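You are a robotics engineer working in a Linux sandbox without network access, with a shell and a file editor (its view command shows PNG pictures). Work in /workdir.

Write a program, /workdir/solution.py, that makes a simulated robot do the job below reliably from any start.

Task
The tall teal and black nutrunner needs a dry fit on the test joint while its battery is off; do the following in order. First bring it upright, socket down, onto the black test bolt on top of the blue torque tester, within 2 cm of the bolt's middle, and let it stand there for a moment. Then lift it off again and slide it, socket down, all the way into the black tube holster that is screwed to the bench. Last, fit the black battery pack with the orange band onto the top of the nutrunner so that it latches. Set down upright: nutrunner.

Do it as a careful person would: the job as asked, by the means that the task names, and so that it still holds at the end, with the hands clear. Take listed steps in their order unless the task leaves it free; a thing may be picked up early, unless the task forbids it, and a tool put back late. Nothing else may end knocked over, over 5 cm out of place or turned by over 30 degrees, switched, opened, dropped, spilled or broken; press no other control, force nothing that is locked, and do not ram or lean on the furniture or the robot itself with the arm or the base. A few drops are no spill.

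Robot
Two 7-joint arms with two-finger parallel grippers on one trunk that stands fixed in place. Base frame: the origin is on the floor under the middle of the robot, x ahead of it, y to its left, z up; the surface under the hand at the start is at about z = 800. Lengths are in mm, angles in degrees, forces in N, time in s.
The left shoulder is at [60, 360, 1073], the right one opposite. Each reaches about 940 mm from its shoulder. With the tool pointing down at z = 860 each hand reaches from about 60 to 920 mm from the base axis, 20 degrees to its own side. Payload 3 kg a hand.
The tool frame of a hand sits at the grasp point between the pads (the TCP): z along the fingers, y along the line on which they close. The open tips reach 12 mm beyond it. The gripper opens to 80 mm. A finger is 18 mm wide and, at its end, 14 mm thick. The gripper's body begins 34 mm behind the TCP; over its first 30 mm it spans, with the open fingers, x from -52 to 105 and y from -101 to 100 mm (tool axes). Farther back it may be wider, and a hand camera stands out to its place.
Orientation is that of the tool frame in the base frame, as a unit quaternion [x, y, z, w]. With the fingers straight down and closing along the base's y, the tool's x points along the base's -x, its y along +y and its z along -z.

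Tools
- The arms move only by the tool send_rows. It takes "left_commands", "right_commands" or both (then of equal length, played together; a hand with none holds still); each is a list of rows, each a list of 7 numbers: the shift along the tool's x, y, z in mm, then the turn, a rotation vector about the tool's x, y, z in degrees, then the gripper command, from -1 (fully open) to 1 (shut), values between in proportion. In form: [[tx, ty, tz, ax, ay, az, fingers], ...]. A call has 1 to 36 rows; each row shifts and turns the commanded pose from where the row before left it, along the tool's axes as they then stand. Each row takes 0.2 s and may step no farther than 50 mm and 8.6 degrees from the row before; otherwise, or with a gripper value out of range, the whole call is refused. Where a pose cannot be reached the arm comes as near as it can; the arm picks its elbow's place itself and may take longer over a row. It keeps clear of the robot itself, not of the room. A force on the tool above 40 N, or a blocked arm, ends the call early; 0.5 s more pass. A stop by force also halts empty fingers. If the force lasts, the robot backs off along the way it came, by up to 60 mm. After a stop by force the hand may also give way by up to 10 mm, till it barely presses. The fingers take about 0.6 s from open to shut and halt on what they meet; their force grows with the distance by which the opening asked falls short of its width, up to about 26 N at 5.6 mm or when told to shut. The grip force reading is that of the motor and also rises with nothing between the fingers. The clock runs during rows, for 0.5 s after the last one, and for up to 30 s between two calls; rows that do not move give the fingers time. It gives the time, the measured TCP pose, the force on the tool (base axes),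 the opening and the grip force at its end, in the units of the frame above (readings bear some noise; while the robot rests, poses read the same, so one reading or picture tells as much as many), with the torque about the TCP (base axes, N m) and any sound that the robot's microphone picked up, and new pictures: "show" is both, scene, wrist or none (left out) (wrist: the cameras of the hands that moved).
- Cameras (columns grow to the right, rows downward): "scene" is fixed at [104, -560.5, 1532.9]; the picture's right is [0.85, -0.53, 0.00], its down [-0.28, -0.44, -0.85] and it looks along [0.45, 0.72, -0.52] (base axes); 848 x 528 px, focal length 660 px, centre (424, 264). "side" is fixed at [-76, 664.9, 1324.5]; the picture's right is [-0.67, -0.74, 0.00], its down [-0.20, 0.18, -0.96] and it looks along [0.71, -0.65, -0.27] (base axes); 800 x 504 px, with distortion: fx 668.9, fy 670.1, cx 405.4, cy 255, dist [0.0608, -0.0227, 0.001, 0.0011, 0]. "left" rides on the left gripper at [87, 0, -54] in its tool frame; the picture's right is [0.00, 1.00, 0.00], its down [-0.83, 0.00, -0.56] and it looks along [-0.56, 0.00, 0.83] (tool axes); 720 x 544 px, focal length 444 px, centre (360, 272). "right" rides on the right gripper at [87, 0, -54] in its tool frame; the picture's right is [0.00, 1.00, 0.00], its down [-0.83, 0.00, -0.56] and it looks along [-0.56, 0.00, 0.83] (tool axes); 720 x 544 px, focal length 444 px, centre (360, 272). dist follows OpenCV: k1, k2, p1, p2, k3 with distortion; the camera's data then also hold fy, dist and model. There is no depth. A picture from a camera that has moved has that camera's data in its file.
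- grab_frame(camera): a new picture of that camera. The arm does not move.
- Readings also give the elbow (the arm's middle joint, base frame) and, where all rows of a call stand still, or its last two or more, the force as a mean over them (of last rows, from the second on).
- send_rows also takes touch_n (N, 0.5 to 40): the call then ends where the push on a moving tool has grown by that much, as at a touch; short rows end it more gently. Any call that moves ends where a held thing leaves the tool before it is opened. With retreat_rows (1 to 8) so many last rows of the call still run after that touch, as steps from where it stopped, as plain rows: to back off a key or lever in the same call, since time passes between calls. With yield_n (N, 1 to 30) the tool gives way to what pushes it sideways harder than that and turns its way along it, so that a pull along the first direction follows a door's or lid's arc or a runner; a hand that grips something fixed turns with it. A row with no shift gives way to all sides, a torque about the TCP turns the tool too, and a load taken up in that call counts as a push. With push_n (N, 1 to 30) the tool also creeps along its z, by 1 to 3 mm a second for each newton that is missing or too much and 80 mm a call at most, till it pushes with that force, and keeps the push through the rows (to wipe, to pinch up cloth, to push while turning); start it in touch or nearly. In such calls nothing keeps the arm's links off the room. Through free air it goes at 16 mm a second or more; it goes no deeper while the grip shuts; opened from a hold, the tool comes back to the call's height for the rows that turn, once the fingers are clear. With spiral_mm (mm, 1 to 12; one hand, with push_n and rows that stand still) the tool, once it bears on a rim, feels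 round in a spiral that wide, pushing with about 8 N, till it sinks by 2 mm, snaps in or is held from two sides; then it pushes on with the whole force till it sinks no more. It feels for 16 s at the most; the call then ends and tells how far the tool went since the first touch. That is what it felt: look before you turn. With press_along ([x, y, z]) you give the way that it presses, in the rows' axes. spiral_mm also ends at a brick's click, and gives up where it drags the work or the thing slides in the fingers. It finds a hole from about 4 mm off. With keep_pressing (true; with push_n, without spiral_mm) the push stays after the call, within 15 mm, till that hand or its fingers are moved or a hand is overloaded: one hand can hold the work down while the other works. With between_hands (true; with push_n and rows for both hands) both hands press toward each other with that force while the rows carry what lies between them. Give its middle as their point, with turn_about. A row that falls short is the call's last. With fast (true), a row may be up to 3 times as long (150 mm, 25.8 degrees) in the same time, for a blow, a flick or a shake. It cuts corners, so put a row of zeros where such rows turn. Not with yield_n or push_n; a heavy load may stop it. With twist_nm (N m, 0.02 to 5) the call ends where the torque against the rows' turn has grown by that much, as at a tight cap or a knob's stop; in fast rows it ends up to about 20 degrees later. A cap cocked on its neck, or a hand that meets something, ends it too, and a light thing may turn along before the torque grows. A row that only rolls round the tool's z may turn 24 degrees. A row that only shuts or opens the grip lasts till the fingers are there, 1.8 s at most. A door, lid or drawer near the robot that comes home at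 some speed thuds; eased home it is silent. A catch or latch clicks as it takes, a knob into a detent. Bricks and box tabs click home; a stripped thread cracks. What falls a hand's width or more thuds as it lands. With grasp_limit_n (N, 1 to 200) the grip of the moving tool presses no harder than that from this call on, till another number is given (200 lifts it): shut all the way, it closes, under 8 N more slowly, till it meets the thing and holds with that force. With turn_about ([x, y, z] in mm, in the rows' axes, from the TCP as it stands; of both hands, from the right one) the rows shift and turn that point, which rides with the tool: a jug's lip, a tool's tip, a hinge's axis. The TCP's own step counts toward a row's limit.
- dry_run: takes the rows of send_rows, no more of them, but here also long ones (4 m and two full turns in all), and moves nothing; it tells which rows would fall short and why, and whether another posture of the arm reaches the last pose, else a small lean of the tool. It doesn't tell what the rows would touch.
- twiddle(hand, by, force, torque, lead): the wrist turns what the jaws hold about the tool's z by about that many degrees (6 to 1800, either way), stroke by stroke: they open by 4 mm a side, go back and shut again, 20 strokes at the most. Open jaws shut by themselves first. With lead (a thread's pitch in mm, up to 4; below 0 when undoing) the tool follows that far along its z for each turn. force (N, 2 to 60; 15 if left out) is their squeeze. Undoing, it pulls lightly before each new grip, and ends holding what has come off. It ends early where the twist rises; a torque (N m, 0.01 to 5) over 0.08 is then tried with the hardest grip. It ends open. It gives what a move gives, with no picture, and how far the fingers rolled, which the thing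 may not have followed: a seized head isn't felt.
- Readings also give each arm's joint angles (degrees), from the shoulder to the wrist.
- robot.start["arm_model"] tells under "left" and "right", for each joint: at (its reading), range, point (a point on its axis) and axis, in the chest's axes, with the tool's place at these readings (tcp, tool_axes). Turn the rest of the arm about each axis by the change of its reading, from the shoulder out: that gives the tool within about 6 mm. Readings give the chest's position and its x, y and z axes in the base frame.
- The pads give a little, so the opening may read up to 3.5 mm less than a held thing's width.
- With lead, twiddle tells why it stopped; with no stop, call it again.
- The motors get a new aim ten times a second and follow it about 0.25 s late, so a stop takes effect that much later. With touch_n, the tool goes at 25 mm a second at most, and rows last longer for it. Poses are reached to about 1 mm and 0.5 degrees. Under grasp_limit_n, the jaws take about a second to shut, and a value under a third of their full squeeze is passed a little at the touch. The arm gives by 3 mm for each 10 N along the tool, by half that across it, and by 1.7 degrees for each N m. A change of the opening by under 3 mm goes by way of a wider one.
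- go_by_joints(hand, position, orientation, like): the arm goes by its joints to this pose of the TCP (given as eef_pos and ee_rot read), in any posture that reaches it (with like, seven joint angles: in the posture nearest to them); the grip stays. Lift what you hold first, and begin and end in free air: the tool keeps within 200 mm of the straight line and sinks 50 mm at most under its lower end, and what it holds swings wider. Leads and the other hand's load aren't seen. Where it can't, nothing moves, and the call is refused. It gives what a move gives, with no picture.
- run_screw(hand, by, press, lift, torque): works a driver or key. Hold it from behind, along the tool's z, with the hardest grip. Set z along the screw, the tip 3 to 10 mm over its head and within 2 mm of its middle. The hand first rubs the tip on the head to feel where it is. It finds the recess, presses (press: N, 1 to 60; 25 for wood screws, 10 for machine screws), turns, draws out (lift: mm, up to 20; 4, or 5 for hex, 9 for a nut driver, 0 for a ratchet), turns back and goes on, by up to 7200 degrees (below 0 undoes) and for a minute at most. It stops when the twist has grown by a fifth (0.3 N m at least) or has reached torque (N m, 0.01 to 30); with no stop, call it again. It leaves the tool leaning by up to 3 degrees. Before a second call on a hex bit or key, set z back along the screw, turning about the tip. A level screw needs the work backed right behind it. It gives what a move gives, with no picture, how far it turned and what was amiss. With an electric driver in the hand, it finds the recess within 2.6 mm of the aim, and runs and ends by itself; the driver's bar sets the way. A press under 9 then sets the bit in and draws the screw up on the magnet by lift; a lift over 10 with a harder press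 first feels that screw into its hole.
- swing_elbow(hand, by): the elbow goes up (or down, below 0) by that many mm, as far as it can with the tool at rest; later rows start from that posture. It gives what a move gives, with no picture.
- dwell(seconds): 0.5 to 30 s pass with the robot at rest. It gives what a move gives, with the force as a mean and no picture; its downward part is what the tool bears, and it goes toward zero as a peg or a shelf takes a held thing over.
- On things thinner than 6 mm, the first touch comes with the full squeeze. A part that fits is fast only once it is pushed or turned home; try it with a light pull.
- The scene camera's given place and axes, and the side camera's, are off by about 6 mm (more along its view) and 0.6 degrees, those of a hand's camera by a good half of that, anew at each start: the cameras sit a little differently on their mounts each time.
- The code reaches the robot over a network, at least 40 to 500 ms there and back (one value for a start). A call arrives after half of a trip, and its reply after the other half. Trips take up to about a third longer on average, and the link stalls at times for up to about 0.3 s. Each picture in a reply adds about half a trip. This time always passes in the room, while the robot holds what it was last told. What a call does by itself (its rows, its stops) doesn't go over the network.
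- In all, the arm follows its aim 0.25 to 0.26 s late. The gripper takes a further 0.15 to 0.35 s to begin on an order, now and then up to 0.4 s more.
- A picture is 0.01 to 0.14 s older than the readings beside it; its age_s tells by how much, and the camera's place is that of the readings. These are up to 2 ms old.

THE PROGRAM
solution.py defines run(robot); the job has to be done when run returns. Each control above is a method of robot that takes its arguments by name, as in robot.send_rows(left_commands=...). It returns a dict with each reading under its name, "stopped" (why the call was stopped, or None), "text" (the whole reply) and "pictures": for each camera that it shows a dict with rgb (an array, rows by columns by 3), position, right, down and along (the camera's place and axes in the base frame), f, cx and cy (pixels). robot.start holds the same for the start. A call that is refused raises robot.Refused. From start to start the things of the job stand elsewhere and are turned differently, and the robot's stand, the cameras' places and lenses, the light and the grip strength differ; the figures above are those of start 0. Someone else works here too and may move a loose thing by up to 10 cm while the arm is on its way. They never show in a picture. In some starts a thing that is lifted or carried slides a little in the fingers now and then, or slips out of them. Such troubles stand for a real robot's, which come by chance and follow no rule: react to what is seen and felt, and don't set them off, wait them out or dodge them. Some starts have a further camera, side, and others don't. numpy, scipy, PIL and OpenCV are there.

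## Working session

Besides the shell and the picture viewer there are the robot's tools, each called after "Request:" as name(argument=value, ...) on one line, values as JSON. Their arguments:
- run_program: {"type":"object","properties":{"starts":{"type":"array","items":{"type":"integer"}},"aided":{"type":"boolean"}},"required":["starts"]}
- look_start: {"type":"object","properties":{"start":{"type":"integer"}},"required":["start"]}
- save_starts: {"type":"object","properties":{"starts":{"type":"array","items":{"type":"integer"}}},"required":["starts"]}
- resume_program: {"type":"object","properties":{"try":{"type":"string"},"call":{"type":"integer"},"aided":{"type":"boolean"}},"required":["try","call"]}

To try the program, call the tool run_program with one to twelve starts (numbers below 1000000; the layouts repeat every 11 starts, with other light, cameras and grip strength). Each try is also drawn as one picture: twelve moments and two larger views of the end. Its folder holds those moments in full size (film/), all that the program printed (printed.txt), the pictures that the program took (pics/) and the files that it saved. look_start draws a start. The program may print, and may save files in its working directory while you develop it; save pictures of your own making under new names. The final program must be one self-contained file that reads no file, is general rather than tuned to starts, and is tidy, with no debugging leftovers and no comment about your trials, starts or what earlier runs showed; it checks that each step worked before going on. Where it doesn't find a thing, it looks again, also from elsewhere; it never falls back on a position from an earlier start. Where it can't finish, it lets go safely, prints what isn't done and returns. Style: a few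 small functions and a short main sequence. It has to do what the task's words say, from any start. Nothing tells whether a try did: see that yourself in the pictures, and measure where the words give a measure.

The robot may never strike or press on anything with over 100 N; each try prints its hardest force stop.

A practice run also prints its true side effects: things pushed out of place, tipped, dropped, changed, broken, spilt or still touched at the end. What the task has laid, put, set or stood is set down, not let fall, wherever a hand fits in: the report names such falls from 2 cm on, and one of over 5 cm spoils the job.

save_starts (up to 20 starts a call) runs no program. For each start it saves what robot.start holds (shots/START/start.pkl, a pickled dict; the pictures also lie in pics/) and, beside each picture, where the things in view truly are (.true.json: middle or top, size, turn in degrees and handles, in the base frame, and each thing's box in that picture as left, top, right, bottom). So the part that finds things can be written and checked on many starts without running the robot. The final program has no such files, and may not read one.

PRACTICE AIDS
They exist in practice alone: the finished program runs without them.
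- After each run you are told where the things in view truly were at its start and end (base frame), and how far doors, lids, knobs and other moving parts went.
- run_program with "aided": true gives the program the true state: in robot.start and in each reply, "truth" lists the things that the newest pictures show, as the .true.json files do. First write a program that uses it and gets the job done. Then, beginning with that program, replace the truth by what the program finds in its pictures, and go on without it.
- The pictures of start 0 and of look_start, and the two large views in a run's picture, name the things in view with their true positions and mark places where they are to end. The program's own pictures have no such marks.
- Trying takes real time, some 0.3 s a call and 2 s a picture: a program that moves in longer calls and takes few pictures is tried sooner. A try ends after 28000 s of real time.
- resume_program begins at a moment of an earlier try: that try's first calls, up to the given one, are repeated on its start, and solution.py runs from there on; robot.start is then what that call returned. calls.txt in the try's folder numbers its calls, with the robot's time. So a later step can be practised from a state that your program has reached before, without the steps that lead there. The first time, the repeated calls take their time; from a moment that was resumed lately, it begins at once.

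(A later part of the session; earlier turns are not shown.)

```bash
cd /workdir; python dev/summ.py 031 | cut -c1-200
```

```text
== 031_start1 RETURNED t ['338.3']  probes 5.8 -0.2
    0 t 7.5 achieve/look_round/lookouts fit nutrunner 0.89 0.55 [613.2 159.  798.7] yaw -33.4 tilt 0.0
    0 t 7.5 achieve/look_round/lookouts fit torque tester 0.68 0.45 [707.1 129.2 800.8] yaw -90.3 tilt 0.0
    t 40.3 achieve/dry_fit/take/pick_up/reach_for/move [ 613.   159.2 1169.9] yaw -33 el 1387 gap 80.1 0.0  
       LOOK 4 t 41.2 achieve/dry_fit/take/pick_up/reach_for | cor [606.0, 155.0, 940.0] -34.0 0
    4 t 41.2 achieve/dry_fit/take/pick_up/reach_for fit nutrunner 0.83 0.45 [606.  154.4 799.3] yaw -33.3 tilt 0.0
    t 43.9 achieve/dry_fit/take/pick_up/reach_for/move [ 606.5  154.9 1170.3] yaw -33 el 1388 gap 80.1 0.1  
    t 47.9 achieve/dry_fit/take/pick_up/reach_for/move [ 606.3  155.6 1113.9] yaw -33 el 1386 gap 80.1 0.1  
       LOOK 5 t 48.9 achieve/dry_fit/take/pick_up/reach_for | cor [606.0, 155.0, 940.0] -34.0 0
    5 t 48.9 achieve/dry_fit/take/pick_up/reach_for fit nutrunner 0.79 0.56 [605.6 154.7 799.4] yaw -33.5 tilt 0.0
    t 51.7 achieve/dry_fit/take/pick_up/reach_for/move [ 606.3  155.6 1113.9] yaw -34 el 1386 gap 80.1 0.0  
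    t 55.6 achieve/dry_fit/take/pick_up/reach_for/move [ 605.6  154.9 1059.6] yaw -34 el 1387 gap 80.1 0.1  
    t 57.8 achieve/dry_fit/take/pick_up/reach_for/hold/wait [ 605.7  155.  1059.7] yaw -33 el 1387 gap 62.0 20.8  
    t 144.3 achieve/holster/take/pick_up/reach_for/move [ 700.3  124.5 1169.9] yaw -20 el 1344 gap 80.1 0.0  
       LOOK 12 t 145.3 achieve/holster/take/pick_up/reach_for | cor [700.0, 125.0, 995.0] -20.0 0
    12 t 145.3 achieve/holster/take/pick_up/reach_for fit nutrunner 0.81 0.49 [699.6 123.5 854.1] yaw -20.3 tilt 0.2
    t 148.0 achieve/holster/take/pick_up/reach_for/move [ 700.8  126.4 1170. ] yaw -20 el 1344 gap 80.1 0.0  
    t 150.6 achieve/holster/take/pick_up/reach_for/move [ 699.9  125.6 1168.7] yaw -20 el 1344 gap 80.1 0.0  
       LOOK 13 t 151.5 achieve/holster/take/pick_up/reach_for | cor [700.0, 125.0, 995.0] -20.0 0
    13 t 151.5 achieve/holster/take/pick_up/reach_for fit nutrunner 0.82 0.47 [699.8 123.6 854. ] yaw -20.3 tilt 0.2
    t 154.3 achieve/holster/take/pick_up/reach_for/move [ 700.1  124.8 1168.9] yaw -21 el 1347 gap 80.1 0.1  
    t 158.2 achieve/holster/take/pick_up/reach_for/move [ 700.6  125.3 1114.5] yaw -20 el 1344 gap 80.1 0.2  
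    t 160.3 achieve/holster/take/pick_up/reach_for/hold/wait [ 700.6  125.3 1114.7] yaw -20 el 1344 gap 62.0 21.2  
    t 163.3 achieve/holster/take/pick_up/shift/move [ 701.2  125.5 1139.5] yaw -20 el 1346 gap 0.0 16.8 STOP ['stopped in row 9 (left hand): the held thing left the tool; the commanded pose is now the
    Trouble: the nutrunner slipped out of the fingers.
    14 t 172.8 achieve/holster/take/find/lookouts fit nutrunner 0.45 0.54 [631.8 831.5 811. ] yaw -90.3 tilt 88.3
    t 197.8 achieve/holster/take/find/lookouts/move [ 447.6  -62.3 1304.7] yaw -28 el 1277 gap 80.1 0.2  ['left hand out of reach, approached as far as the arm can: row 9 (row 9: the arm is stretched;
    Trouble: the hand did not get where it was sent.
    15 t 205.9 achieve/holster/take/find/lookouts fit nutrunner 0.31 0.57 [875.2 339.4 810.8] yaw -155.9 tilt 73.9
    t 232.5 achieve/holster/take/find/lookouts/move [ 447.2  -64.8 1303.1] yaw -28 el 1273 gap 80.1 0.1  ['left hand out of reach, approached as far as the arm can: row 9 (row 9: the arm is stretched;
    Trouble: the hand did not get where it was sent.
    16 t 241.3 achieve/holster/take/find/lookouts fit nutrunner 0.42 0.54 [635.7 832.9 807.6] yaw -91.5 tilt 87.3
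    t 267.1 achieve/holster/take/find/lookouts/move [ 447.2  -65.8 1303.3] yaw -28 el 1278 gap 80.1 0.1  ['left hand out of reach, approached as far as the arm can: row 9 (row 9: the arm is stretched;
    Trouble: the hand did not get where it was sent.
    17 t 275.2 achieve/holster/take/find/lookouts fit nutrunner 0.42 0.53 [631.9 828.1 813.4] yaw -90.2 tilt 89.1
    t 300.7 achieve/holster/take/find/lookouts/move [ 450.5  -62.  1302.5] yaw -27 el 1295 gap 80.1 0.1  ['left hand out of reach, approached as far as the arm can: row 9 (row 9: the arm is stretched;
    Trouble: the hand did not get where it was sent.
    18 t 308.8 achieve/holster/take/find/lookouts fit nutrunner 0.49 0.44 [1099.2  172.4  818.8] yaw -178.1 tilt 75.1
    t 334.2 achieve/holster/take/find/lookouts/move [ 447.6  -59.9 1308.7] yaw -27 el 1278 gap 80.1 0.2  ['left hand out of reach, approached as far as the arm can: row 9 (row 9: the arm is stretched;
    Trouble: the hand did not get where it was sent.
    Not done: slide the nutrunner into the holster.
    Not done: latch the battery onto the nutrunner.
== 031_start3 RETURNED t ['330.1']  probes 
    t 39.7 achieve/dry_fit/take/pick_up/reach_for/move [ 489.7   28.6 1169.4] yaw -67 el 1395 gap 80.1 0.0  
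       LOOK 4 t 40.5 achieve/dry_fit/take/pick_up/reach_for | cor [489.0, 30.0, 940.0] 113.0 0 | bat [530.0, -150.0, 826.0] -90.0 0
    t 43.0 achieve/dry_fit/take/pick_up/reach_for/move [ 487.8   28.6 1169.7] yaw -67 el 1399 gap 80.1 0.1  
    t 46.8 achieve/dry_fit/take/pick_up/reach_for/move [ 486.9   30.8 1115.4] yaw -67 el 1396 gap 80.1 0.0  
       LOOK 5 t 47.6 achieve/dry_fit/take/pick_up/reach_for | cor [489.0, 30.0, 940.0] 113.0 0 | bat [530.0, -150.0, 826.0] -90.0 0
    t 50.1 achieve/dry_fit/take/pick_up/reach_for/move [ 489.9   28.7 1115.2] yaw -67 el 1394 gap 80.1 0.2  
    t 53.9 achieve/dry_fit/take/pick_up/reach_for/move [ 487.1   30.5 1059.5] yaw -67 el 1394 gap 80.1 0.0  
    t 55.9 achieve/dry_fit/take/pick_up/reach_for/hold/wait [ 487.2   30.6 1059.6] yaw -67 el 1394 gap 61.7 30.0  
    t 58.6 achieve/dry_fit/take/pick_up/shift/move [ 486.4   30.7 1086.1] yaw -67 el 1395 gap 0.0 20.6 STOP ['stopped in row 9 (left hand): the held thing left the tool; the commanded pose is now the 
    Trouble: the nutrunner slipped out of the fingers.
    6 t 67.7 achieve/dry_fit/take/find/lookouts fit nutrunner 0.72 0.59 [ 361.2 -114.5  816.8] yaw 24.7 tilt 89.6
    t 96.4 achieve/dry_fit/take/pick_up/reach_for/move [ 511.1  -44.7 1170.8] yaw -155 el 1377 gap 79.6 0.2  
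       LOOK 7 t 97.2 achieve/dry_fit/take/pick_up/reach_for | cor [486.0, -55.0, 823.0] -155.0 89 | bat [530.0, -150.0, 826.0] -90.0 0
    t 99.7 achieve/dry_fit/take/pick_up/reach_for/move [ 510.6  -43.6 1170.6] yaw -155 el 1378 gap 79.6 0.0  
    t 105.1 achieve/dry_fit/take/pick_up/reach_for/move/move [ 509.8  -42.7 1076.2] yaw -155 el 1372 gap 79.6 0.0  
    t 110.3 achieve/dry_fit/take/pick_up/reach_for/move/move [510.8 -41.5 985.3] yaw -155 el 1361 gap 79.6 0.1  
       LOOK 8 t 111.1 achieve/dry_fit/take/pick_up/reach_for | cor [486.0, -55.0, 823.0] -155.0 89 | bat [530.0, -150.0, 826.0] -90.0 0
    t 113.6 achieve/dry_fit/take/pick_up/reach_for/move [510.2 -43.9 985.2] yaw -155 el 1356 gap 79.6 0.0  
    t 118.3 achieve/dry_fit/take/pick_up/reach_for/move [511.1 -44.3 907.3] yaw -155 el 1333 gap 79.6 0.1  
       LOOK 9 t 119.1 achieve/dry_fit/take/pick_up/reach_for | cor [486.0, -55.0, 823.0] -155.0 89 | bat [530.0, -150.0, 826.0] -90.0 0
    9 t 119.1 achieve/dry_fit/take/pick_up/reach_for fit nutrunner 0.67 0.62 [ 360.4 -113.9  821. ] yaw 25.0 tilt 88.7
    t 121.6 achieve/dry_fit/take/pick_up/reach_for/move [510.9 -41.9 906.4] yaw -155 el 1336 gap 79.6 0.1  
    t 126.4 achieve/dry_fit/take/pick_up/reach_for/move [510.2 -45.4 826.9] yaw -155 el 1303 gap 79.6 0.2  
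    t 128.6 achieve/dry_fit/take/pick_up/reach_for/hold/wait [510.1 -45.2 827. ] yaw -155 el 1303 gap 39.6 29.3  
    t 140.3 achieve/dry_fit/take/put_down/move/move [ 536.1   16.3 1169.7] yaw -49 el 1215 gap 39.7 29.4  ['left hand out of reach, approached as far as the arm can: row 21 (row 21: the arm is stretch
    Trouble: the hand did not get where it was sent.
    t 144.1 achieve/clear_hand/put_down/move [ 532.8   20.4 1167.9] yaw -46 el 1210 gap 39.7 29.6  ['left hand out of reach, approached as far as the arm can: row 3 (row 3: the arm is stretched; short
    t 181.5 achieve/dry_fit/take/pick_up/reach_for/move [ 474.5  141.4 1169.6] yaw -32 el 1397 gap 80.1 0.2  
       LOOK 11 t 182.3 achieve/dry_fit/take/pick_up/reach_for | cor [496.0, 127.0, 823.0] -32.0 89
    t 184.8 achieve/dry_fit/take/pick_up/reach_for/move [ 473.8  140.7 1169.7] yaw -33 el 1398 gap 80.1 0.1  
    t 190.2 achieve/dry_fit/take/pick_up/reach_for/move/move [ 473.9  141.6 1073.7] yaw -33 el 1400 gap 80.1 0.1  
    t 195.4 achieve/dry_fit/take/pick_up/reach_for/move/move [474.7 141.6 984.8] yaw -32 el 1398 gap 80.1 0.2  
       LOOK 12 t 196.1 achieve/dry_fit/take/pick_up/reach_for | cor [496.0, 127.0, 823.0] -32.0 89 | bat [530.0, -150.0, 826.0] -90.0 0
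    t 198.7 achieve/dry_fit/take/pick_up/reach_for/move [473.5 141.  984.6] yaw -32 el 1394 gap 80.1 0.2  
    t 203.4 achieve/dry_fit/take/pick_up/reach_for/move [474.4 142.5 906. ] yaw -33 el 1382 gap 80.1 0.0  
       LOOK 13 t 204.1 achieve/dry_fit/take/pick_up/reach_for | cor [496.0, 127.0, 823.0] -32.0 89 | bat [530.0, -150.0, 826.0] -90.0 0
    13 t 204.1 achieve/dry_fit/take/pick_up/reach_for fit nutrunner 0.66 0.76 [613.4  53.2 819.7] yaw 147.6 tilt 88.4
    t 206.7 achieve/dry_fit/take/pick_up/reach_for/move [473.6 141.7 907.5] yaw -32 el 1386 gap 80.1 0.0  
    t 211.5 achieve/dry_fit/take/pick_up/reach_for/move [472.2 142.2 824.9] yaw -32 el 1356 gap 80.1 0.1  
    t 213.9 achieve/dry_fit/take/pick_up/reach_for/hold/wait [472.3 142.2 825. ] yaw -32 el 1356 gap 39.6 29.8  
    t 225.9 achieve/dry_fit/take/put_down/move [ 548.6  105.5 1170.5] yaw 60 el 1368 gap 0.3 24.0 STOP ['heard: thud, thud', 'stopped in row 24 (left hand): the held thing left the tool; the commanded
    Trouble: the nutrunner slipped out of the fingers.
    14 t 235.6 achieve/dry_fit/take/find/lookouts fit nutrunner 0.51 0.60 [681.8 835.8 827.9] yaw -90.5 tilt 90.5
    t 261.0 achieve/dry_fit/take/find/lookouts/move [ 448.1  -57.5 1310.8] yaw -27 el 1280 gap 80.2 0.1  ['left hand out of reach, approached as far as the arm can: row 8 (row 8: the arm is stretched;
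    Trouble: the hand did not get where it was sent.
    15 t 268.3 achieve/dry_fit/take/find/lookouts fit nutrunner 0.54 0.61 [676.3 832.2 831.5] yaw -89.3 tilt 90.7
    t 293.4 achieve/dry_fit/take/find/lookouts/move [ 445.7  -66.4 1304.5] yaw -28 el 1280 gap 80.2 0.1  ['left hand out of reach, approached as far as the arm can: row 9 (row 9: the arm is stretched;
    Trouble: the hand did not get where it was sent.
    16 t 300.9 achieve/dry_fit/take/find/lookouts fit nutrunner 0.59 0.59 [675.7 832.6 832.7] yaw -88.9 tilt 91.6
    t 326.4 achieve/dry_fit/take/find/lookouts/move [ 449.1  -59.3 1304.8] yaw -28 el 1293 gap 80.2 0.0  ['left hand out of reach, approached as far as the arm can: row 9 (row 9: the arm is stretched;
    Trouble: the hand did not get where it was sent.
    Not done: stand the nutrunner on the test bolt.
    Not done: slide the nutrunner into the holster.
    Not done: latch the battery onto the nutrunner.
== 031_start6 RETURNED t ['353.5']  probes 5.8 -0.4
    t 41.0 achieve/dry_fit/take/pick_up/reach_for/move [ 492.6  -29.  1171.5] yaw -40 el 1390 gap 79.8 0.1  
       LOOK 4 t 42.0 achieve/dry_fit/take/pick_up/reach_for | cor [490.0, -26.0, 940.0] 139.0 0 | bat [480.0, -200.0, 826.0] -90.0 0
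    t 44.9 achieve/dry_fit/take/pick_up/reach_for/move [ 488.8  -26.9 1170.8] yaw -40 el 1391 gap 79.8 0.0  
    t 48.9 achieve/dry_fit/take/pick_up/reach_for/move [ 488.7  -27.  1115.3] yaw -41 el 1388 gap 79.8 0.1  
       LOOK 5 t 49.9 achieve/dry_fit/take/pick_up/reach_for | cor [490.0, -26.0, 940.0] 139.0 0 | bat [480.0, -200.0, 826.0] -90.0 0
    t 52.8 achieve/dry_fit/take/pick_up/reach_for/move [ 488.3  -27.7 1115.7] yaw -41 el 1388 gap 79.8 0.0  
    t 56.9 achieve/dry_fit/take/pick_up/reach_for/move [ 489.4  -27.3 1060.5] yaw -41 el 1385 gap 79.8 0.2  
    t 59.1 achieve/dry_fit/take/pick_up/reach_for/hold/wait [ 489.6  -27.1 1060.7] yaw -41 el 1385 gap 62.0 20.6  
    t 153.1 achieve/holster/take/pick_up/reach_for/move [ 699.2   23.6 1170.3] yaw -27 el 1308 gap 80.0 0.0  
       LOOK 12 t 154.1 achieve/holster/take/pick_up/reach_for | cor [700.0, 25.0, 995.0] 153.0 0
    12 t 154.1 achieve/holster/take/pick_up/reach_for fit nutrunner 0.84 0.54 [699.1  24.6 855.4] yaw 153.1 tilt 0.1
    t 157.0 achieve/holster/take/pick_up/reach_for/move [ 698.7   24.3 1170.3] yaw -27 el 1311 gap 80.0 0.1  
    t 159.6 achieve/holster/take/pick_up/reach_for/move [ 699.2   23.3 1169.9] yaw -27 el 1307 gap 80.0 0.0  
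       LOOK 13 t 160.6 achieve/holster/take/pick_up/reach_for | cor [700.0, 25.0, 995.0] 153.0 0
    13 t 160.6 achieve/holster/take/pick_up/reach_for fit nutrunner 0.85 0.54 [699.3  24.6 855.3] yaw 153.1 tilt 0.1
    t 163.5 achieve/holster/take/pick_up/reach_for/move [ 699.2   23.3 1170.2] yaw -27 el 1307 gap 80.0 0.0  
    t 167.5 achieve/holster/take/pick_up/reach_for/move [ 699.7   22.7 1115.7] yaw -27 el 1313 gap 80.0 0.1  
    t 169.7 achieve/holster/take/pick_up/reach_for/hold/wait [ 699.8   22.8 1115.8] yaw -27 el 1313 gap 62.0 20.8  
    t 172.7 achieve/holster/take/pick_up/shift/move [ 699.3   23.3 1139.3] yaw -27 el 1314 gap 0.0 16.5 STOP ['stopped in row 9 (left hand): the held thing left the tool; the commanded pose is now the
    Trouble: the nutrunner slipped out of the fingers.
    14 t 182.4 achieve/holster/take/find/lookouts fit nutrunner 0.74 0.61 [766.2 -87.4 849.4] yaw 79.9 tilt 92.8
    t 208.8 achieve/holster/take/pick_up/reach_for/move [ 637.9  104.3 1262.2] yaw -58 el 1269 gap 79.5 0.2  ['left hand out of reach, approached as far as the arm can: row 12 (row 12: the arm is stre
    Trouble: the hand did not get where it was sent.
    15 t 217.8 achieve/holster/take/find/lookouts fit nutrunner 0.73 0.60 [762.3 -86.8 854.8] yaw 78.9 tilt 94.1
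    t 244.4 achieve/holster/take/pick_up/reach_for/move [ 641.9  101.8 1256.7] yaw -60 el 1250 gap 79.5 0.1  ['left hand out of reach, approached as far as the arm can: row 13 (row 13: the arm is stre
    Trouble: the hand did not get where it was sent.
    16 t 253.6 achieve/holster/take/find/lookouts fit nutrunner 0.74 0.59 [757.7 -85.6 861.4] yaw 77.7 tilt 95.7
    t 279.9 achieve/holster/take/pick_up/reach_for/move [ 642.1  102.7 1259.7] yaw -61 el 1245 gap 79.5 0.0  ['left hand out of reach, approached as far as the arm can: row 13 (row 13: the arm is stre
    Trouble: the hand did not get where it was sent.
    17 t 289.2 achieve/holster/take/find/lookouts fit nutrunner 0.76 0.60 [765.3 -87.1 851.3] yaw 79.5 tilt 93.5
    t 315.9 achieve/holster/take/pick_up/reach_for/move [ 638.6  101.5 1260.9] yaw -58 el 1262 gap 79.5 0.0  ['left hand out of reach, approached as far as the arm can: row 12 (row 12: the arm is stre
    Trouble: the hand did not get where it was sent.
    18 t 325.0 achieve/holster/take/find/lookouts fit nutrunner 0.71 0.60 [762.8 -86.6 854.2] yaw 79.0 tilt 94.1
    t 349.3 achieve/holster/take/pick_up/reach_for/move [ 643.   103.7 1258.1] yaw -59 el 1252 gap 79.5 0.1  ['left hand out of reach, approached as far as the arm can: row 12 (row 12: the arm is stre
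    Trouble: the hand did not get where it was sent.
    Not done: slide the nutrunner into the holster.
    Not done: latch the battery onto the nutrunner.
== 031_start10 RETURNED t ['91.5']  probes 
    0 t 7.3 achieve/look_round/lookouts fit nutrunner 0.77 0.51 [589.8  91.1 801.1] yaw -107.0 tilt 0.0
    0 t 7.3 achieve/look_round/lookouts fit torque tester 0.29 0.45 [658.1  73.  799.8] yaw 97.8 tilt 0.0
    t 21.9 achieve/look_round/lookouts/move [ 446.5  -62.3 1306.7] yaw -27 el 1285 gap 80.0 0.1  ['left hand out of reach, approached as far as the arm can: row 9 (row 9: the arm is stretched; short b
    Trouble: the hand did not get where it was sent.
    1 t 29.4 achieve/look_round/lookouts fit torque tester 0.31 0.45 [678.6  84.2 800.3] yaw -1.1 tilt 0.0
    t 34.5 achieve/look_round/lookouts/move [ 446.2  -62.9 1307.6] yaw -28 el 1281 gap 80.0 0.0  ['left hand out of reach, approached as far as the arm can: row 9 (row 9: the arm is stretched; short b
    Trouble: the hand did not get where it was sent.
    2 t 42.2 achieve/look_round/lookouts fit torque tester 0.40 0.46 [663.2  70.5 800.6] yaw 89.6 tilt 0.0
    t 48.0 achieve/look_round/lookouts/move [ 448.7  -57.7 1309.6] yaw -27 el 1281 gap 80.0 0.0  ['left hand out of reach, approached as far as the arm can: row 8 (row 8: the arm is stretched; short b
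    Trouble: the hand did not get where it was sent.
    3 t 56.3 achieve/look_round/lookouts fit torque tester 0.40 0.42 [653.7  70.4 799.9] yaw 88.7 tilt 0.0
    t 61.6 achieve/look_round/lookouts/move [ 447.1  -63.5 1304.9] yaw -27 el 1288 gap 80.0 0.1  ['left hand out of reach, approached as far as the arm can: row 9 (row 9: the arm is stretched; short b
    Trouble: the hand did not get where it was sent.
    4 t 69.4 achieve/look_round/lookouts fit torque tester 0.43 0.46 [662.7  70.6 800.8] yaw 89.6 tilt 0.0
    t 74.6 achieve/look_round/lookouts/move [ 446.1  -62.3 1305.6] yaw -28 el 1279 gap 80.0 0.0  ['left hand out of reach, approached as far as the arm can: row 9 (row 9: the arm is stretched; short b
    Trouble: the hand did not get where it was sent.
    5 t 82.4 achieve/look_round/lookouts fit torque tester 0.31 0.43 [678.3  84.6 800.3] yaw -1.4 tilt 0.0
    t 87.7 achieve/look_round/lookouts/move [ 449.4  -66.1 1301.5] yaw -28 el 1278 gap 80.0 0.0  ['left hand out of reach, approached as far as the arm can: row 9 (row 9: the arm is stretched; short b
    Trouble: the hand did not get where it was sent.
    Not done: find the torque tester and the holster.
    Not done: stand the nutrunner on the test bolt.
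    Not done: slide the nutrunner into the holster.
    Not done: latch the battery onto the nutrunner.
```

```bash
cd /workdir; cat dev/motion.py; cat dev/tail.py; cat dev/build.sh; cat dev/summ.py
```

```text
# ---------------------------------------------------------------- the arm

class Trouble(Exception):
    """A step has not worked."""


def path(start, goal, step):
    """Poses from start to goal, long steps eased at both ends; the wrist turns the way that its range allows."""
    swing = wrap(goal.yaw, heading(goal.p) - 45) - wrap(start.yaw, heading(start.p) - 45)
    rest = Rotation.from_matrix(start.R.T @ turn("Z", -swing) @ goal.R).as_rotvec(degrees=True)
    length = max(np.linalg.norm(goal.p - start.p) / step, (abs(swing) + np.linalg.norm(rest)) / 8.2)
    ramp = [0.15, 0.4, 0.7] if step > 5 else []
    shares = np.cumsum([0, *ramp, *[1] * max(int(length + 1 - 2 * sum(ramp)), 1), *ramp[::-1]])
    return [Pose(start.p + s * (goal.p - start.p), turn("Z", s * swing) @ start.R @ spin(s * rest))
            for s in shares / shares[-1]]


class Arm:
    """One arm, the mount of its camera, and the thing it holds with that thing's pose in the hand."""

    def __init__(self, robot, name):
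        self.robot, self.name, self.reply = robot, name, robot.start
        self.grip, self.mount = -1.0, Pose()
        self.thing = self.held = None
        self.snapped = False

    def read(self, key):
        return np.array(self.reply[f"{self.name}_{key}"], float)

    @property
    def tool(self):
        return Pose(self.read("eef_pos"), Rotation.from_quat(self.read("ee_rot")).as_matrix())

    @property
    def load(self):
        return self.tool * self.held

    def send(self, steps, grip, **options):
        rows = [[*map(float, step), float(grip)] for step in steps]
        self.reply = self.robot.send_rows(**{f"{self.name}_commands": rows}, **options)
        self.snapped |= "heard: snap" in self.reply["text"]
        if self.thing and self.read("finger_gap") < 20:
            lost, self.thing = self.thing, None
            raise Trouble(f"the {lost.name} slipped out of the fingers")

    def move(self, goal, step=40.0, **options):
        """Go straight to a pose; False if a touch that the options ask for ended the move."""
        poses = path(self.tool, goal, step)
        if len(poses) > 35:
            return self.move(poses[len(poses) // 2], step, **options) and self.move(goal, step, **options)
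        steps = [a.inverse() * b for a, b in zip(poses, poses[1:])] + [Pose()] * 2
        self.send([np.r_[s.p, Rotation.from_matrix(s.R).as_rotvec(degrees=True)] for s in steps], self.grip, **options)
        if "out of reach" in self.reply["text"] or self.reply["stopped"] and not options:
            raise Trouble("the hand did not get where it was sent")
        return not self.reply["stopped"]

    def shift(self, by, step=25.0, **options):
        return self.move(self.tool + by, step, **options)

    def carry(self, goal, step=25.0, **options):
        return self.move(goal * self.held.inverse(), step, **options)

    def wait(self, rows, **options):
        self.send(np.zeros((rows, 6)), self.grip, **options)

    def force(self):
        self.wait(4)
        return self.read("mean force")

    def part(self, gap):
        self.grip = max(1 - gap / 40, -1)
        self.wait(4)

    def hold(self, thing, pose):
        """Shut the fingers on a thing; whether they met it."""
        self.grip = 1
        self.wait(5, grasp_limit_n=200)
        if self.read("finger_gap") > 35:
            self.thing, self.held = thing, self.tool.inverse() * pose
        return bool(self.thing)

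    def open(self):
        """Ease the squeeze off first, so that the pads do not flick what they held."""
        for force in (12, 5, 2):
            self.wait(3, grasp_limit_n=force)
        self.thing = None
        self.part(self.read("finger_gap") + 4.5)
        self.part(80)

    def look(self):
        self.wait(1, show="wrist")
        return View(self.reply["pictures"][self.name], self.mount, self.tool, self.read("finger_gap"))


# ---------------------------------------------------------------- finding things

def lookouts(arm):
    """Views over the bench, from one place after another."""
    for lookout in LOOKOUTS:
        arm.move(pointing_down(*lookout))
        yield arm.look()


def find(arm, *things):
    """Look over the bench for one of the things; returns it and its pose."""
    for view in lookouts(arm):
        if found := search(view, *things):
            return found
    raise Trouble(f"the {things[0].name} is not to be seen")


def look_round(arm, guard, places):
    """find the torque tester and the holster"""
    fixtures, views = [TESTER, HOLSTER], []
    for view in lookouts(arm):
        views.append(view)
        for thing in (NUTRUNNER, *fixtures):
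            if thing.name not in places and (found := search(view, thing)):
                places[thing.name] = found[1]
        if all(thing.name in places for thing in fixtures):
            break
    else:
        raise Trouble("the tester or the holster is not to be seen")
    poses = [places.pop(thing.name) for thing in fixtures]
    for offset, yaw, lean in SIDES:
        arm.move(pointing_down((poses[0].p + poses[1].p) / 2 + offset, yaw, lean))
        views.append(arm.look())
    for view in views if NUTRUNNER.name in places else []:
        view.hide(NUTRUNNER, places[NUTRUNNER.name])
    poses, mount = fit(views, fixtures, poses, LEVEL, MOUNT)
    for thing, pose in zip(fixtures, poses):
        DEBUG('cal', thing.name, pose, np.array([100 * support(view, thing, pose) for view in views]).round())
        if sum(support(view, thing, pose) > 0.7 for view in views) < 2:
            raise Trouble(f"the views of the {thing.name} do not agree")
        places[thing.name] = pose
    arm.mount = arm.mount * mount


def look_near(view, hand, thing, pose):
    """Measure a thing at a hand's fingers, where it may have swung or slid from a pose."""
    scored = []
    for swing, drop, pivot in product((0, -4, 4, -9, 9, -15, 15), (0, 7, 14, 21), (hand.p, pose.p)):
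        guess = Pose(pivot, spin(swing * hand.R[:, 1])) * (pose + -pivot) + -drop * Z
        (seen,), _ = fit([view], [thing], [guess], IN_HAND)
        scored.append((support(view, thing, seen), seen))
        if scored[-1][0] > 0.78:
            break
    share, seen = max(scored, key=lambda s: s[0])
    DEBUG('near', share, len(scored), seen, (hand.inverse() * seen).p)
    if share < 0.5:
        raise Trouble(f"the {thing.name} is not to be seen at the fingers")
    return seen


def look_at_load(arm, eye=None):
    """Measure how the held thing sits in the fingers; returns how far its foot has shifted there."""
    before, seen = arm.held, look_near((eye or arm).look(), arm.tool, arm.thing, arm.load)
    arm.held = arm.tool.inverse() * seen
    return np.linalg.norm(arm.held.p - before.p)


def see_at(arm, thing, home):
    """Measure a thing that has been let go at home."""
    pose = look_near(arm.look(), arm.tool, thing, home)
    if np.linalg.norm(pose.p - home.p) > 8:
        raise Trouble(f"the {thing.name} is not where it was put")
    return pose


# ---------------------------------------------------------------- handling

def rise(arm):
    arm.move(arm.tool.at_height(max(arm.tool.p[2], TRAVEL)), 25)


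def grasps(thing, pose, post):
    """The grasps from above on a thing: those that keep the hand clear of the post's points first, upright ones next."""
    def cost(grasp):
        hand = pose * grasp
        room = np.linalg.norm((abs(hand.inverse()(post) - (26, 0, -170)) - (79, 101, 136)).clip(0), axis=1).min()
        return -min(room, 40) - hand.tilt / 10 + abs(wrap(hand.yaw - heading(hand.p) + 20)) / 180

    return sorted((grasp for grasp in thing.grasps if (pose * grasp).tilt > 130), key=cost)


def reach_for(arm, thing, pose, grasp):
    """Come down round a thing in stages, aiming anew at each, and shut the fingers; whether they hold it."""
    arm.move((pose * grasp).at_height(TRAVEL))
    for height in (55, 0) if thing is NUTRUNNER else (160, 80, 0):
        found = refind(arm.look(), thing, pose)
        if not found:
            raise Trouble(f"the {thing.name} is not where it was seen")
        pose = found[1]
        for goal in (pose * grasp).at_height(arm.tool.p[2]), pose * grasp + height * Z:
            if not arm.move(goal, 6, touch_n=3):
                return False
    return arm.hold(thing, pose)


def pick_up(arm, places, thing, pose):
    """Lift a thing a little, by the first grasp that the hand has room for."""
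    post = places[HOLSTER.name](np.linspace(0 * Z, (295 if NUTRUNNER.name in places else 75) * Z))
    for grasp in grasps(thing, pose, post):
        if reach_for(arm, thing, pose, grasp):
            return arm.shift(25 * Z, 8)
        arm.part(80)
        rise(arm)
    raise Trouble(f"the {thing.name} could not be grasped")


def let_go(arm):
    """Give the held thing's weight to what is under it, and open gently."""
    for _ in range(6):
        if arm.force()[2] > -2:
            break
        arm.shift(-0.8 * Z, 1)
    arm.open()


def put_down(arm, guard, places):
    """Stand the held thing upright on the bare bench."""
    if arm.thing is TIPPED:  # The hand cannot lie level this low; the battery rocks the last few degrees by itself.
        arm.held = pointing_down(34 * Z, 0, -55).inverse()
    spot = places[TESTER.name](FREE_SPOT)
    above = upright(spot + 30 * Z, heading(spot) + 110 - arm.held.inverse().yaw)
    rise(arm)
    arm.move((above * arm.held.inverse()).at_height(TRAVEL), 25)
    arm.carry(above)
    if arm.thing is FALLEN:  # The hand's own camera sees too little of it.
        guard.move(pointing_down(spot + (-140, -140, 340), 45, 20))
        try:
            bring(arm, above, guard)
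        finally:
            guard.move(pointing_down(PARKING, 0))
    arm.shift(-50 * Z, 1.5, touch_n=3)
    let_go(arm)
    arm.shift(-70 * arm.tool.R[:, 2], 8)
    rise(arm)


def take(arm, guard, places, thing, fallen):
    """Lift a thing a little; if it has fallen over, stand it up first."""
    for _ in range(4):
        form, pose = (thing, places.pop(thing.name)) if thing.name in places else find(arm, thing, fallen)
        pick_up(arm, places, form, pose)
        if form is thing:
            return
        put_down(arm, guard, places)
    raise Trouble(f"the {thing.name} will not stand up")


def bring(arm, goal, eye=None):
    """Carry the held thing to a pose, making up for any shift in the fingers."""
    arm.carry(goal)
    for _ in range(3):
        shifted = look_at_load(arm, eye)
        arm.carry(goal)
        if shifted < 1.5:
            return


def lower_into(arm, home, clearance):
    """Lower the nutrunner to home; where it catches on an edge, lift it and try just beside."""
    for offset in PROBES:
        bring(arm, home + (*offset, clearance))
        arm.shift(-(clearance + 6) * Z, 1.5, touch_n=4)
        DEBUG('probe', arm.load.p - home.p)
        if arm.load.p[2] < home.p[2] + 3:
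            return
    raise Trouble("the nutrunner's socket does not go in")


# ---------------------------------------------------------------- the job

def stands_free(arm, guard, home):
    """Let the nutrunner go between the other hand's loose fingers; take hold again if it leans on them."""
    guard.part(55)
    let_go(arm)
    pose = see_at(arm, NUTRUNNER, home)
    if pose.tilt > 0.7:
        arm.shift(arm.tool.R[:, 0] * (arm.tool.inverse() * pose)(260 * Z)[0], 3)
        arm.hold(NUTRUNNER, pose)
    guard.part(80)
    return not arm.thing


def stand_on_bolt(arm, guard, home):
    """Seat the nutrunner on the bolt till it stands by itself, with the other hand round it in case it topples."""
    lower_into(arm, home, 12)
    collar = pointing_down(home.p + 122 * Z, 50, 90)
    way = [pointing_down(PARKING, 0), collar * Pose(-150 * Z) + 30 * Z, collar * Pose(-45 * Z), collar * Pose(-2 * Z)]
    for pose in way[1:]:
        guard.move(pose, 25)
    try:
        for _ in range(6):
            if stands_free(arm, guard, home):
                return
            look_at_load(arm)
            arm.carry(Pose(arm.load.p, home.R), 3)
            arm.shift(20 * Z, 8)
            lower_into(arm, home, 12)
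        raise Trouble("the nutrunner will not stand on the bolt")
    finally:
        for pose in way[-2::-1]:
            guard.move(pose, 25)


def dry_fit(arm, guard, places):
    """stand the nutrunner on the test bolt"""
    take(arm, guard, places, NUTRUNNER, FALLEN)
    rise(arm)
    look_at_load(arm)
    foot = places[TESTER.name](ON_BOLT * Z)
    home = upright(foot, heading(foot) + arm.load.yaw - arm.tool.yaw)
    bring(arm, home + 35 * Z)
    stand_on_bolt(arm, guard, home)
    rise(arm)
    arm.robot.dwell(seconds=3)
    places[NUTRUNNER.name] = see_at(arm, NUTRUNNER, home)


def slide_home(arm, home):
    """Feel the nutrunner's wider shaft into the tube and push it down to the bottom."""
    for _ in range(6):
        arm.wait(10, push_n=4, spiral_mm=4, press_along=(-Z @ arm.tool.R).tolist())
        look_at_load(arm)
        DEBUG('probe', arm.load.p - home.p)
        if arm.load.p[2] < home.p[2] + 4:
            return
        arm.carry(home.at_height(arm.load.p[2] + 3), 3)
    raise Trouble("the nutrunner does not go all the way into the holster")


def holster(arm, guard, places):
    """slide the nutrunner into the holster"""
    take(arm, guard, places, NUTRUNNER, FALLEN)
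    rise(arm)
    look_at_load(arm)
    foot = places[HOLSTER.name](IN_HOLSTER * Z)
    home = upright(foot, heading(foot) - 90)
    bring(arm, home * Pose((0, -50, 92)))
    lower_into(arm, home + 44 * Z, 44)
    slide_home(arm, home)
    let_go(arm)
    rise(arm)
    places[NUTRUNNER.name] = see_at(arm, NUTRUNNER, home)


def contacts_reversed(view, pose):
    """Whether the battery's gold contacts are on its -y end, going by the end that faces the camera."""
    end = 31 * np.sign(pose.inverse()(view.camera.p)[1])
    r, g, b = sample(view.soft, view.project(pose(list(product(range(-16, 17), [end], range(2, 8)))))[None])[0].T
    DEBUG('gold', np.percentile((r - b) / (g + 0.15), 80), end)
    return (np.percentile((r - b) / (g + 0.15), 80) > 0.12) == (end < 0)


def latch(arm, seat):
    """Set the battery on the head and slide it against the contact plate till it snaps in or holds against a pull."""
    arm.snapped = False
    for side in (0, 0, 1.5, -1.5):
        bring(arm, seat * Pose((side, -16, 22)))
        for push in (-30 * Z, 30 * seat.R[:, 1], -6 * Z):
            arm.shift(push, 1.5, touch_n=2 if push[2] == -30 else 5)
            if arm.snapped:
                return
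        arm.shift(10 * Z, 3)
        if arm.force()[2] < -8:
            return arm.shift(-15 * Z, 1.5, touch_n=4)
    raise Trouble("the battery does not latch")


def fit_battery(arm, guard, places):
    """latch the battery onto the nutrunner"""
    take(arm, guard, places, BATTERY, TIPPED)
    look_at_load(arm)
    if contacts_reversed(arm.look(), arm.load):
        arm.held = arm.held * upright(0 * Z, 180)
    seat = places[NUTRUNNER.name] * Pose(280 * Z)
    before = seat * Pose((0, -165, 30))
    height = BENCH + 70 if seat.inverse()(arm.load.p)[1] < -150 else before.p[2]
    for pose in (arm.load.at_height(height), before.at_height(height), before):
        arm.carry(pose)
    look_at_load(arm)
    latch(arm, seat)
    let_go(arm)
    rise(arm)
    see_at(arm, BATTERY, seat)
    arm.shift((-150, 0, 60))


def clear_hand(arm, guard, places):
    """Set down whatever is held, open the fingers and lift the hand clear."""
    if arm.thing:
        with suppress(Trouble):
            put_down(arm, guard, places)
    with suppress(Trouble):
        if arm.thing:
            arm.shift((BENCH - arm.load.p[2] - 10) * Z, 3, touch_n=3)
            let_go(arm)
    with suppress(Trouble):
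        arm.part(80)
        rise(arm)


def achieve(step, arm, guard, places):
    """Do a step, beginning it anew after any trouble; whether it is done."""
    for _ in range(6):
        try:
            step(arm, guard, places)
            return True
        except Trouble as trouble:
            print(f"Trouble: {trouble}.")
        clear_hand(arm, guard, places)
    return False


def run(robot):
    arm, guard, places = Arm(robot, "left"), Arm(robot, "right"), {}
    guard.move(pointing_down(PARKING, 0))
    steps = [look_round, dry_fit, holster, fit_battery]
    while steps and achieve(steps[0], arm, guard, places):
        steps.pop(0)
    for step in steps:
        print(f"Not done: {step.__doc__}.")


# ================= development only
import pickle as _pk, traceback as _tb, inspect as _in
np.set_printoptions(precision=1, suppress=True, linewidth=200)
def _fmt(a):
    if hasattr(a, 'tilt'): return f'{a.p} yaw {wrap(a.yaw):.1f} tilt {a.tilt:.1f}'
    if isinstance(a, (float, np.floating)): return f'{a:.2f}'
    return str(a)
def DEBUG(*a): print('     ', *map(_fmt, a))
_send, _look, _run, _n = Arm.send, Arm.look, run, [0, 0]
def _where(): return '/'.join(f.function for f in _in.stack()[::-1] if f.filename.endswith('solution.py') and not f.function.startswith(('_', 'run', '<')))
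def _s(s, steps, grips, **o):
    try: _send(s, steps, grips, **o)
    finally: _log(s, o)
def _log(s, o):
    r, n = s.reply, s.name
    extra = [l.replace('the force on the tool changed by as much as was asked; the commanded pose now lies on the row\'s line, as far along as the tool got', 'touch')[:400] for l in r['text'].split('\n') if l and not l.startswith(('left_', 'right_', 'chest', 'time_s', 'left joints', 'right joints', 'pic', 'Pic'))]
    if 'show' not in o or r['stopped'] or 'heard' in r['text']:
        print('t', r['time_s'], _where(), s.tool.p, f'yaw {wrap(s.tool.yaw):.0f} el {r[n + "_elbow"][2]:.0f}', 'F', np.array(r.get(n + '_mean force', r[n + '_contact_force'])), 'M', r[n + '_moment'], 'gap', r[n + '_finger_gap'], r[n + '_grasp_force'], 'STOP' if r['stopped'] else '', extra or '')
def _l(s):
    v = _look(s); r = s.reply
    pic = dict(r['pictures'][s.name]); pic.update(truth=r.get('truth'), tcp=s.tool.p, quat=s.read('ee_rot'), gap=s.read('finger_gap'), mount=(s.mount.p, s.mount.R), held=(s.held.p, s.held.R) if s.thing else None, where=_where())
    pic['rgb'] = cv2.imencode('.png', pic['rgb'])[1].ravel()
    _pk.dump(pic, open(f'shot_{_n[0]:03d}.pkl', 'wb'))
    print('   LOOK', _n[0], 't', r['time_s'], _where(), *[f"| {t['name'][:3]} {t['centre']} {t['yaw']} {t['tilt']}" for t in r.get('truth') or [] if t['name'] in ('cordless nutrunner', 'battery pack')]); _n[0] += 1
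    return v
Arm.send, Arm.look = _s, _l
def run(robot):
    res = 'RETURNED'
    try: _run(robot)
    except Exception as e: print(_tb.format_exc()); res = 'CRASH ' + repr(e)
    print(' ' * 3000, res)
cd /workdir; cat dev/vision.py dev/motion.py dev/tail.py > solution.py; python -c "import solution"
import sys,glob,re
import numpy as np
for d in sorted(glob.glob(f'/workdir/runs/{sys.argv[1]}*'),key=lambda d:int(d.split('start')[1])):
    L=open(d+'/printed.txt').read().split('\n'); T=[l.split()[1] for l in L if l.startswith('t ')]
    print('==',d.split('/')[-1],[l.strip() for l in L if l.strip()][-1][:150],'t',T[-1:],' probes',' '.join(l.split('probe')[1].strip(' []').split()[-1] for l in L if ' probe ' in l))
    last=None; look=''
    for l in L:
        if 'LOOK' in l: look=' '.join(l.split()[1:5])
        if '/hold/' in l: last=None
        if 'heard' in l and 'snap' not in l or 'left the tool' in l or 'reach' in l or 'blocked' in l or l.startswith(('Trouble','Not done','Again')): print('   ',re.sub(r' F \[.*gap',' gap',l)[:220])
        m=re.match(r'\s+near ([\d.]+) (\d+) .*tilt ([\d.]+) \[(.*)\]',l)
        if m:
            h=np.array(m[4].split(),float); load='look_at_load' in look
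            if float(m[1])<.68 or float(m[3])>2 or load and (last is not None and np.linalg.norm(h-last)>2.5 or h[2]>262 or 31<h[2]<100): print('   ',look,l.strip())
            last=h if load else None
        m=re.match(r'\s+fit \D+ ([\d.]+) ([-\d.]+)',l)
        if m and (float(m[1])<.68 or float(m[2])<.62): print('   ',look,l.strip())
```

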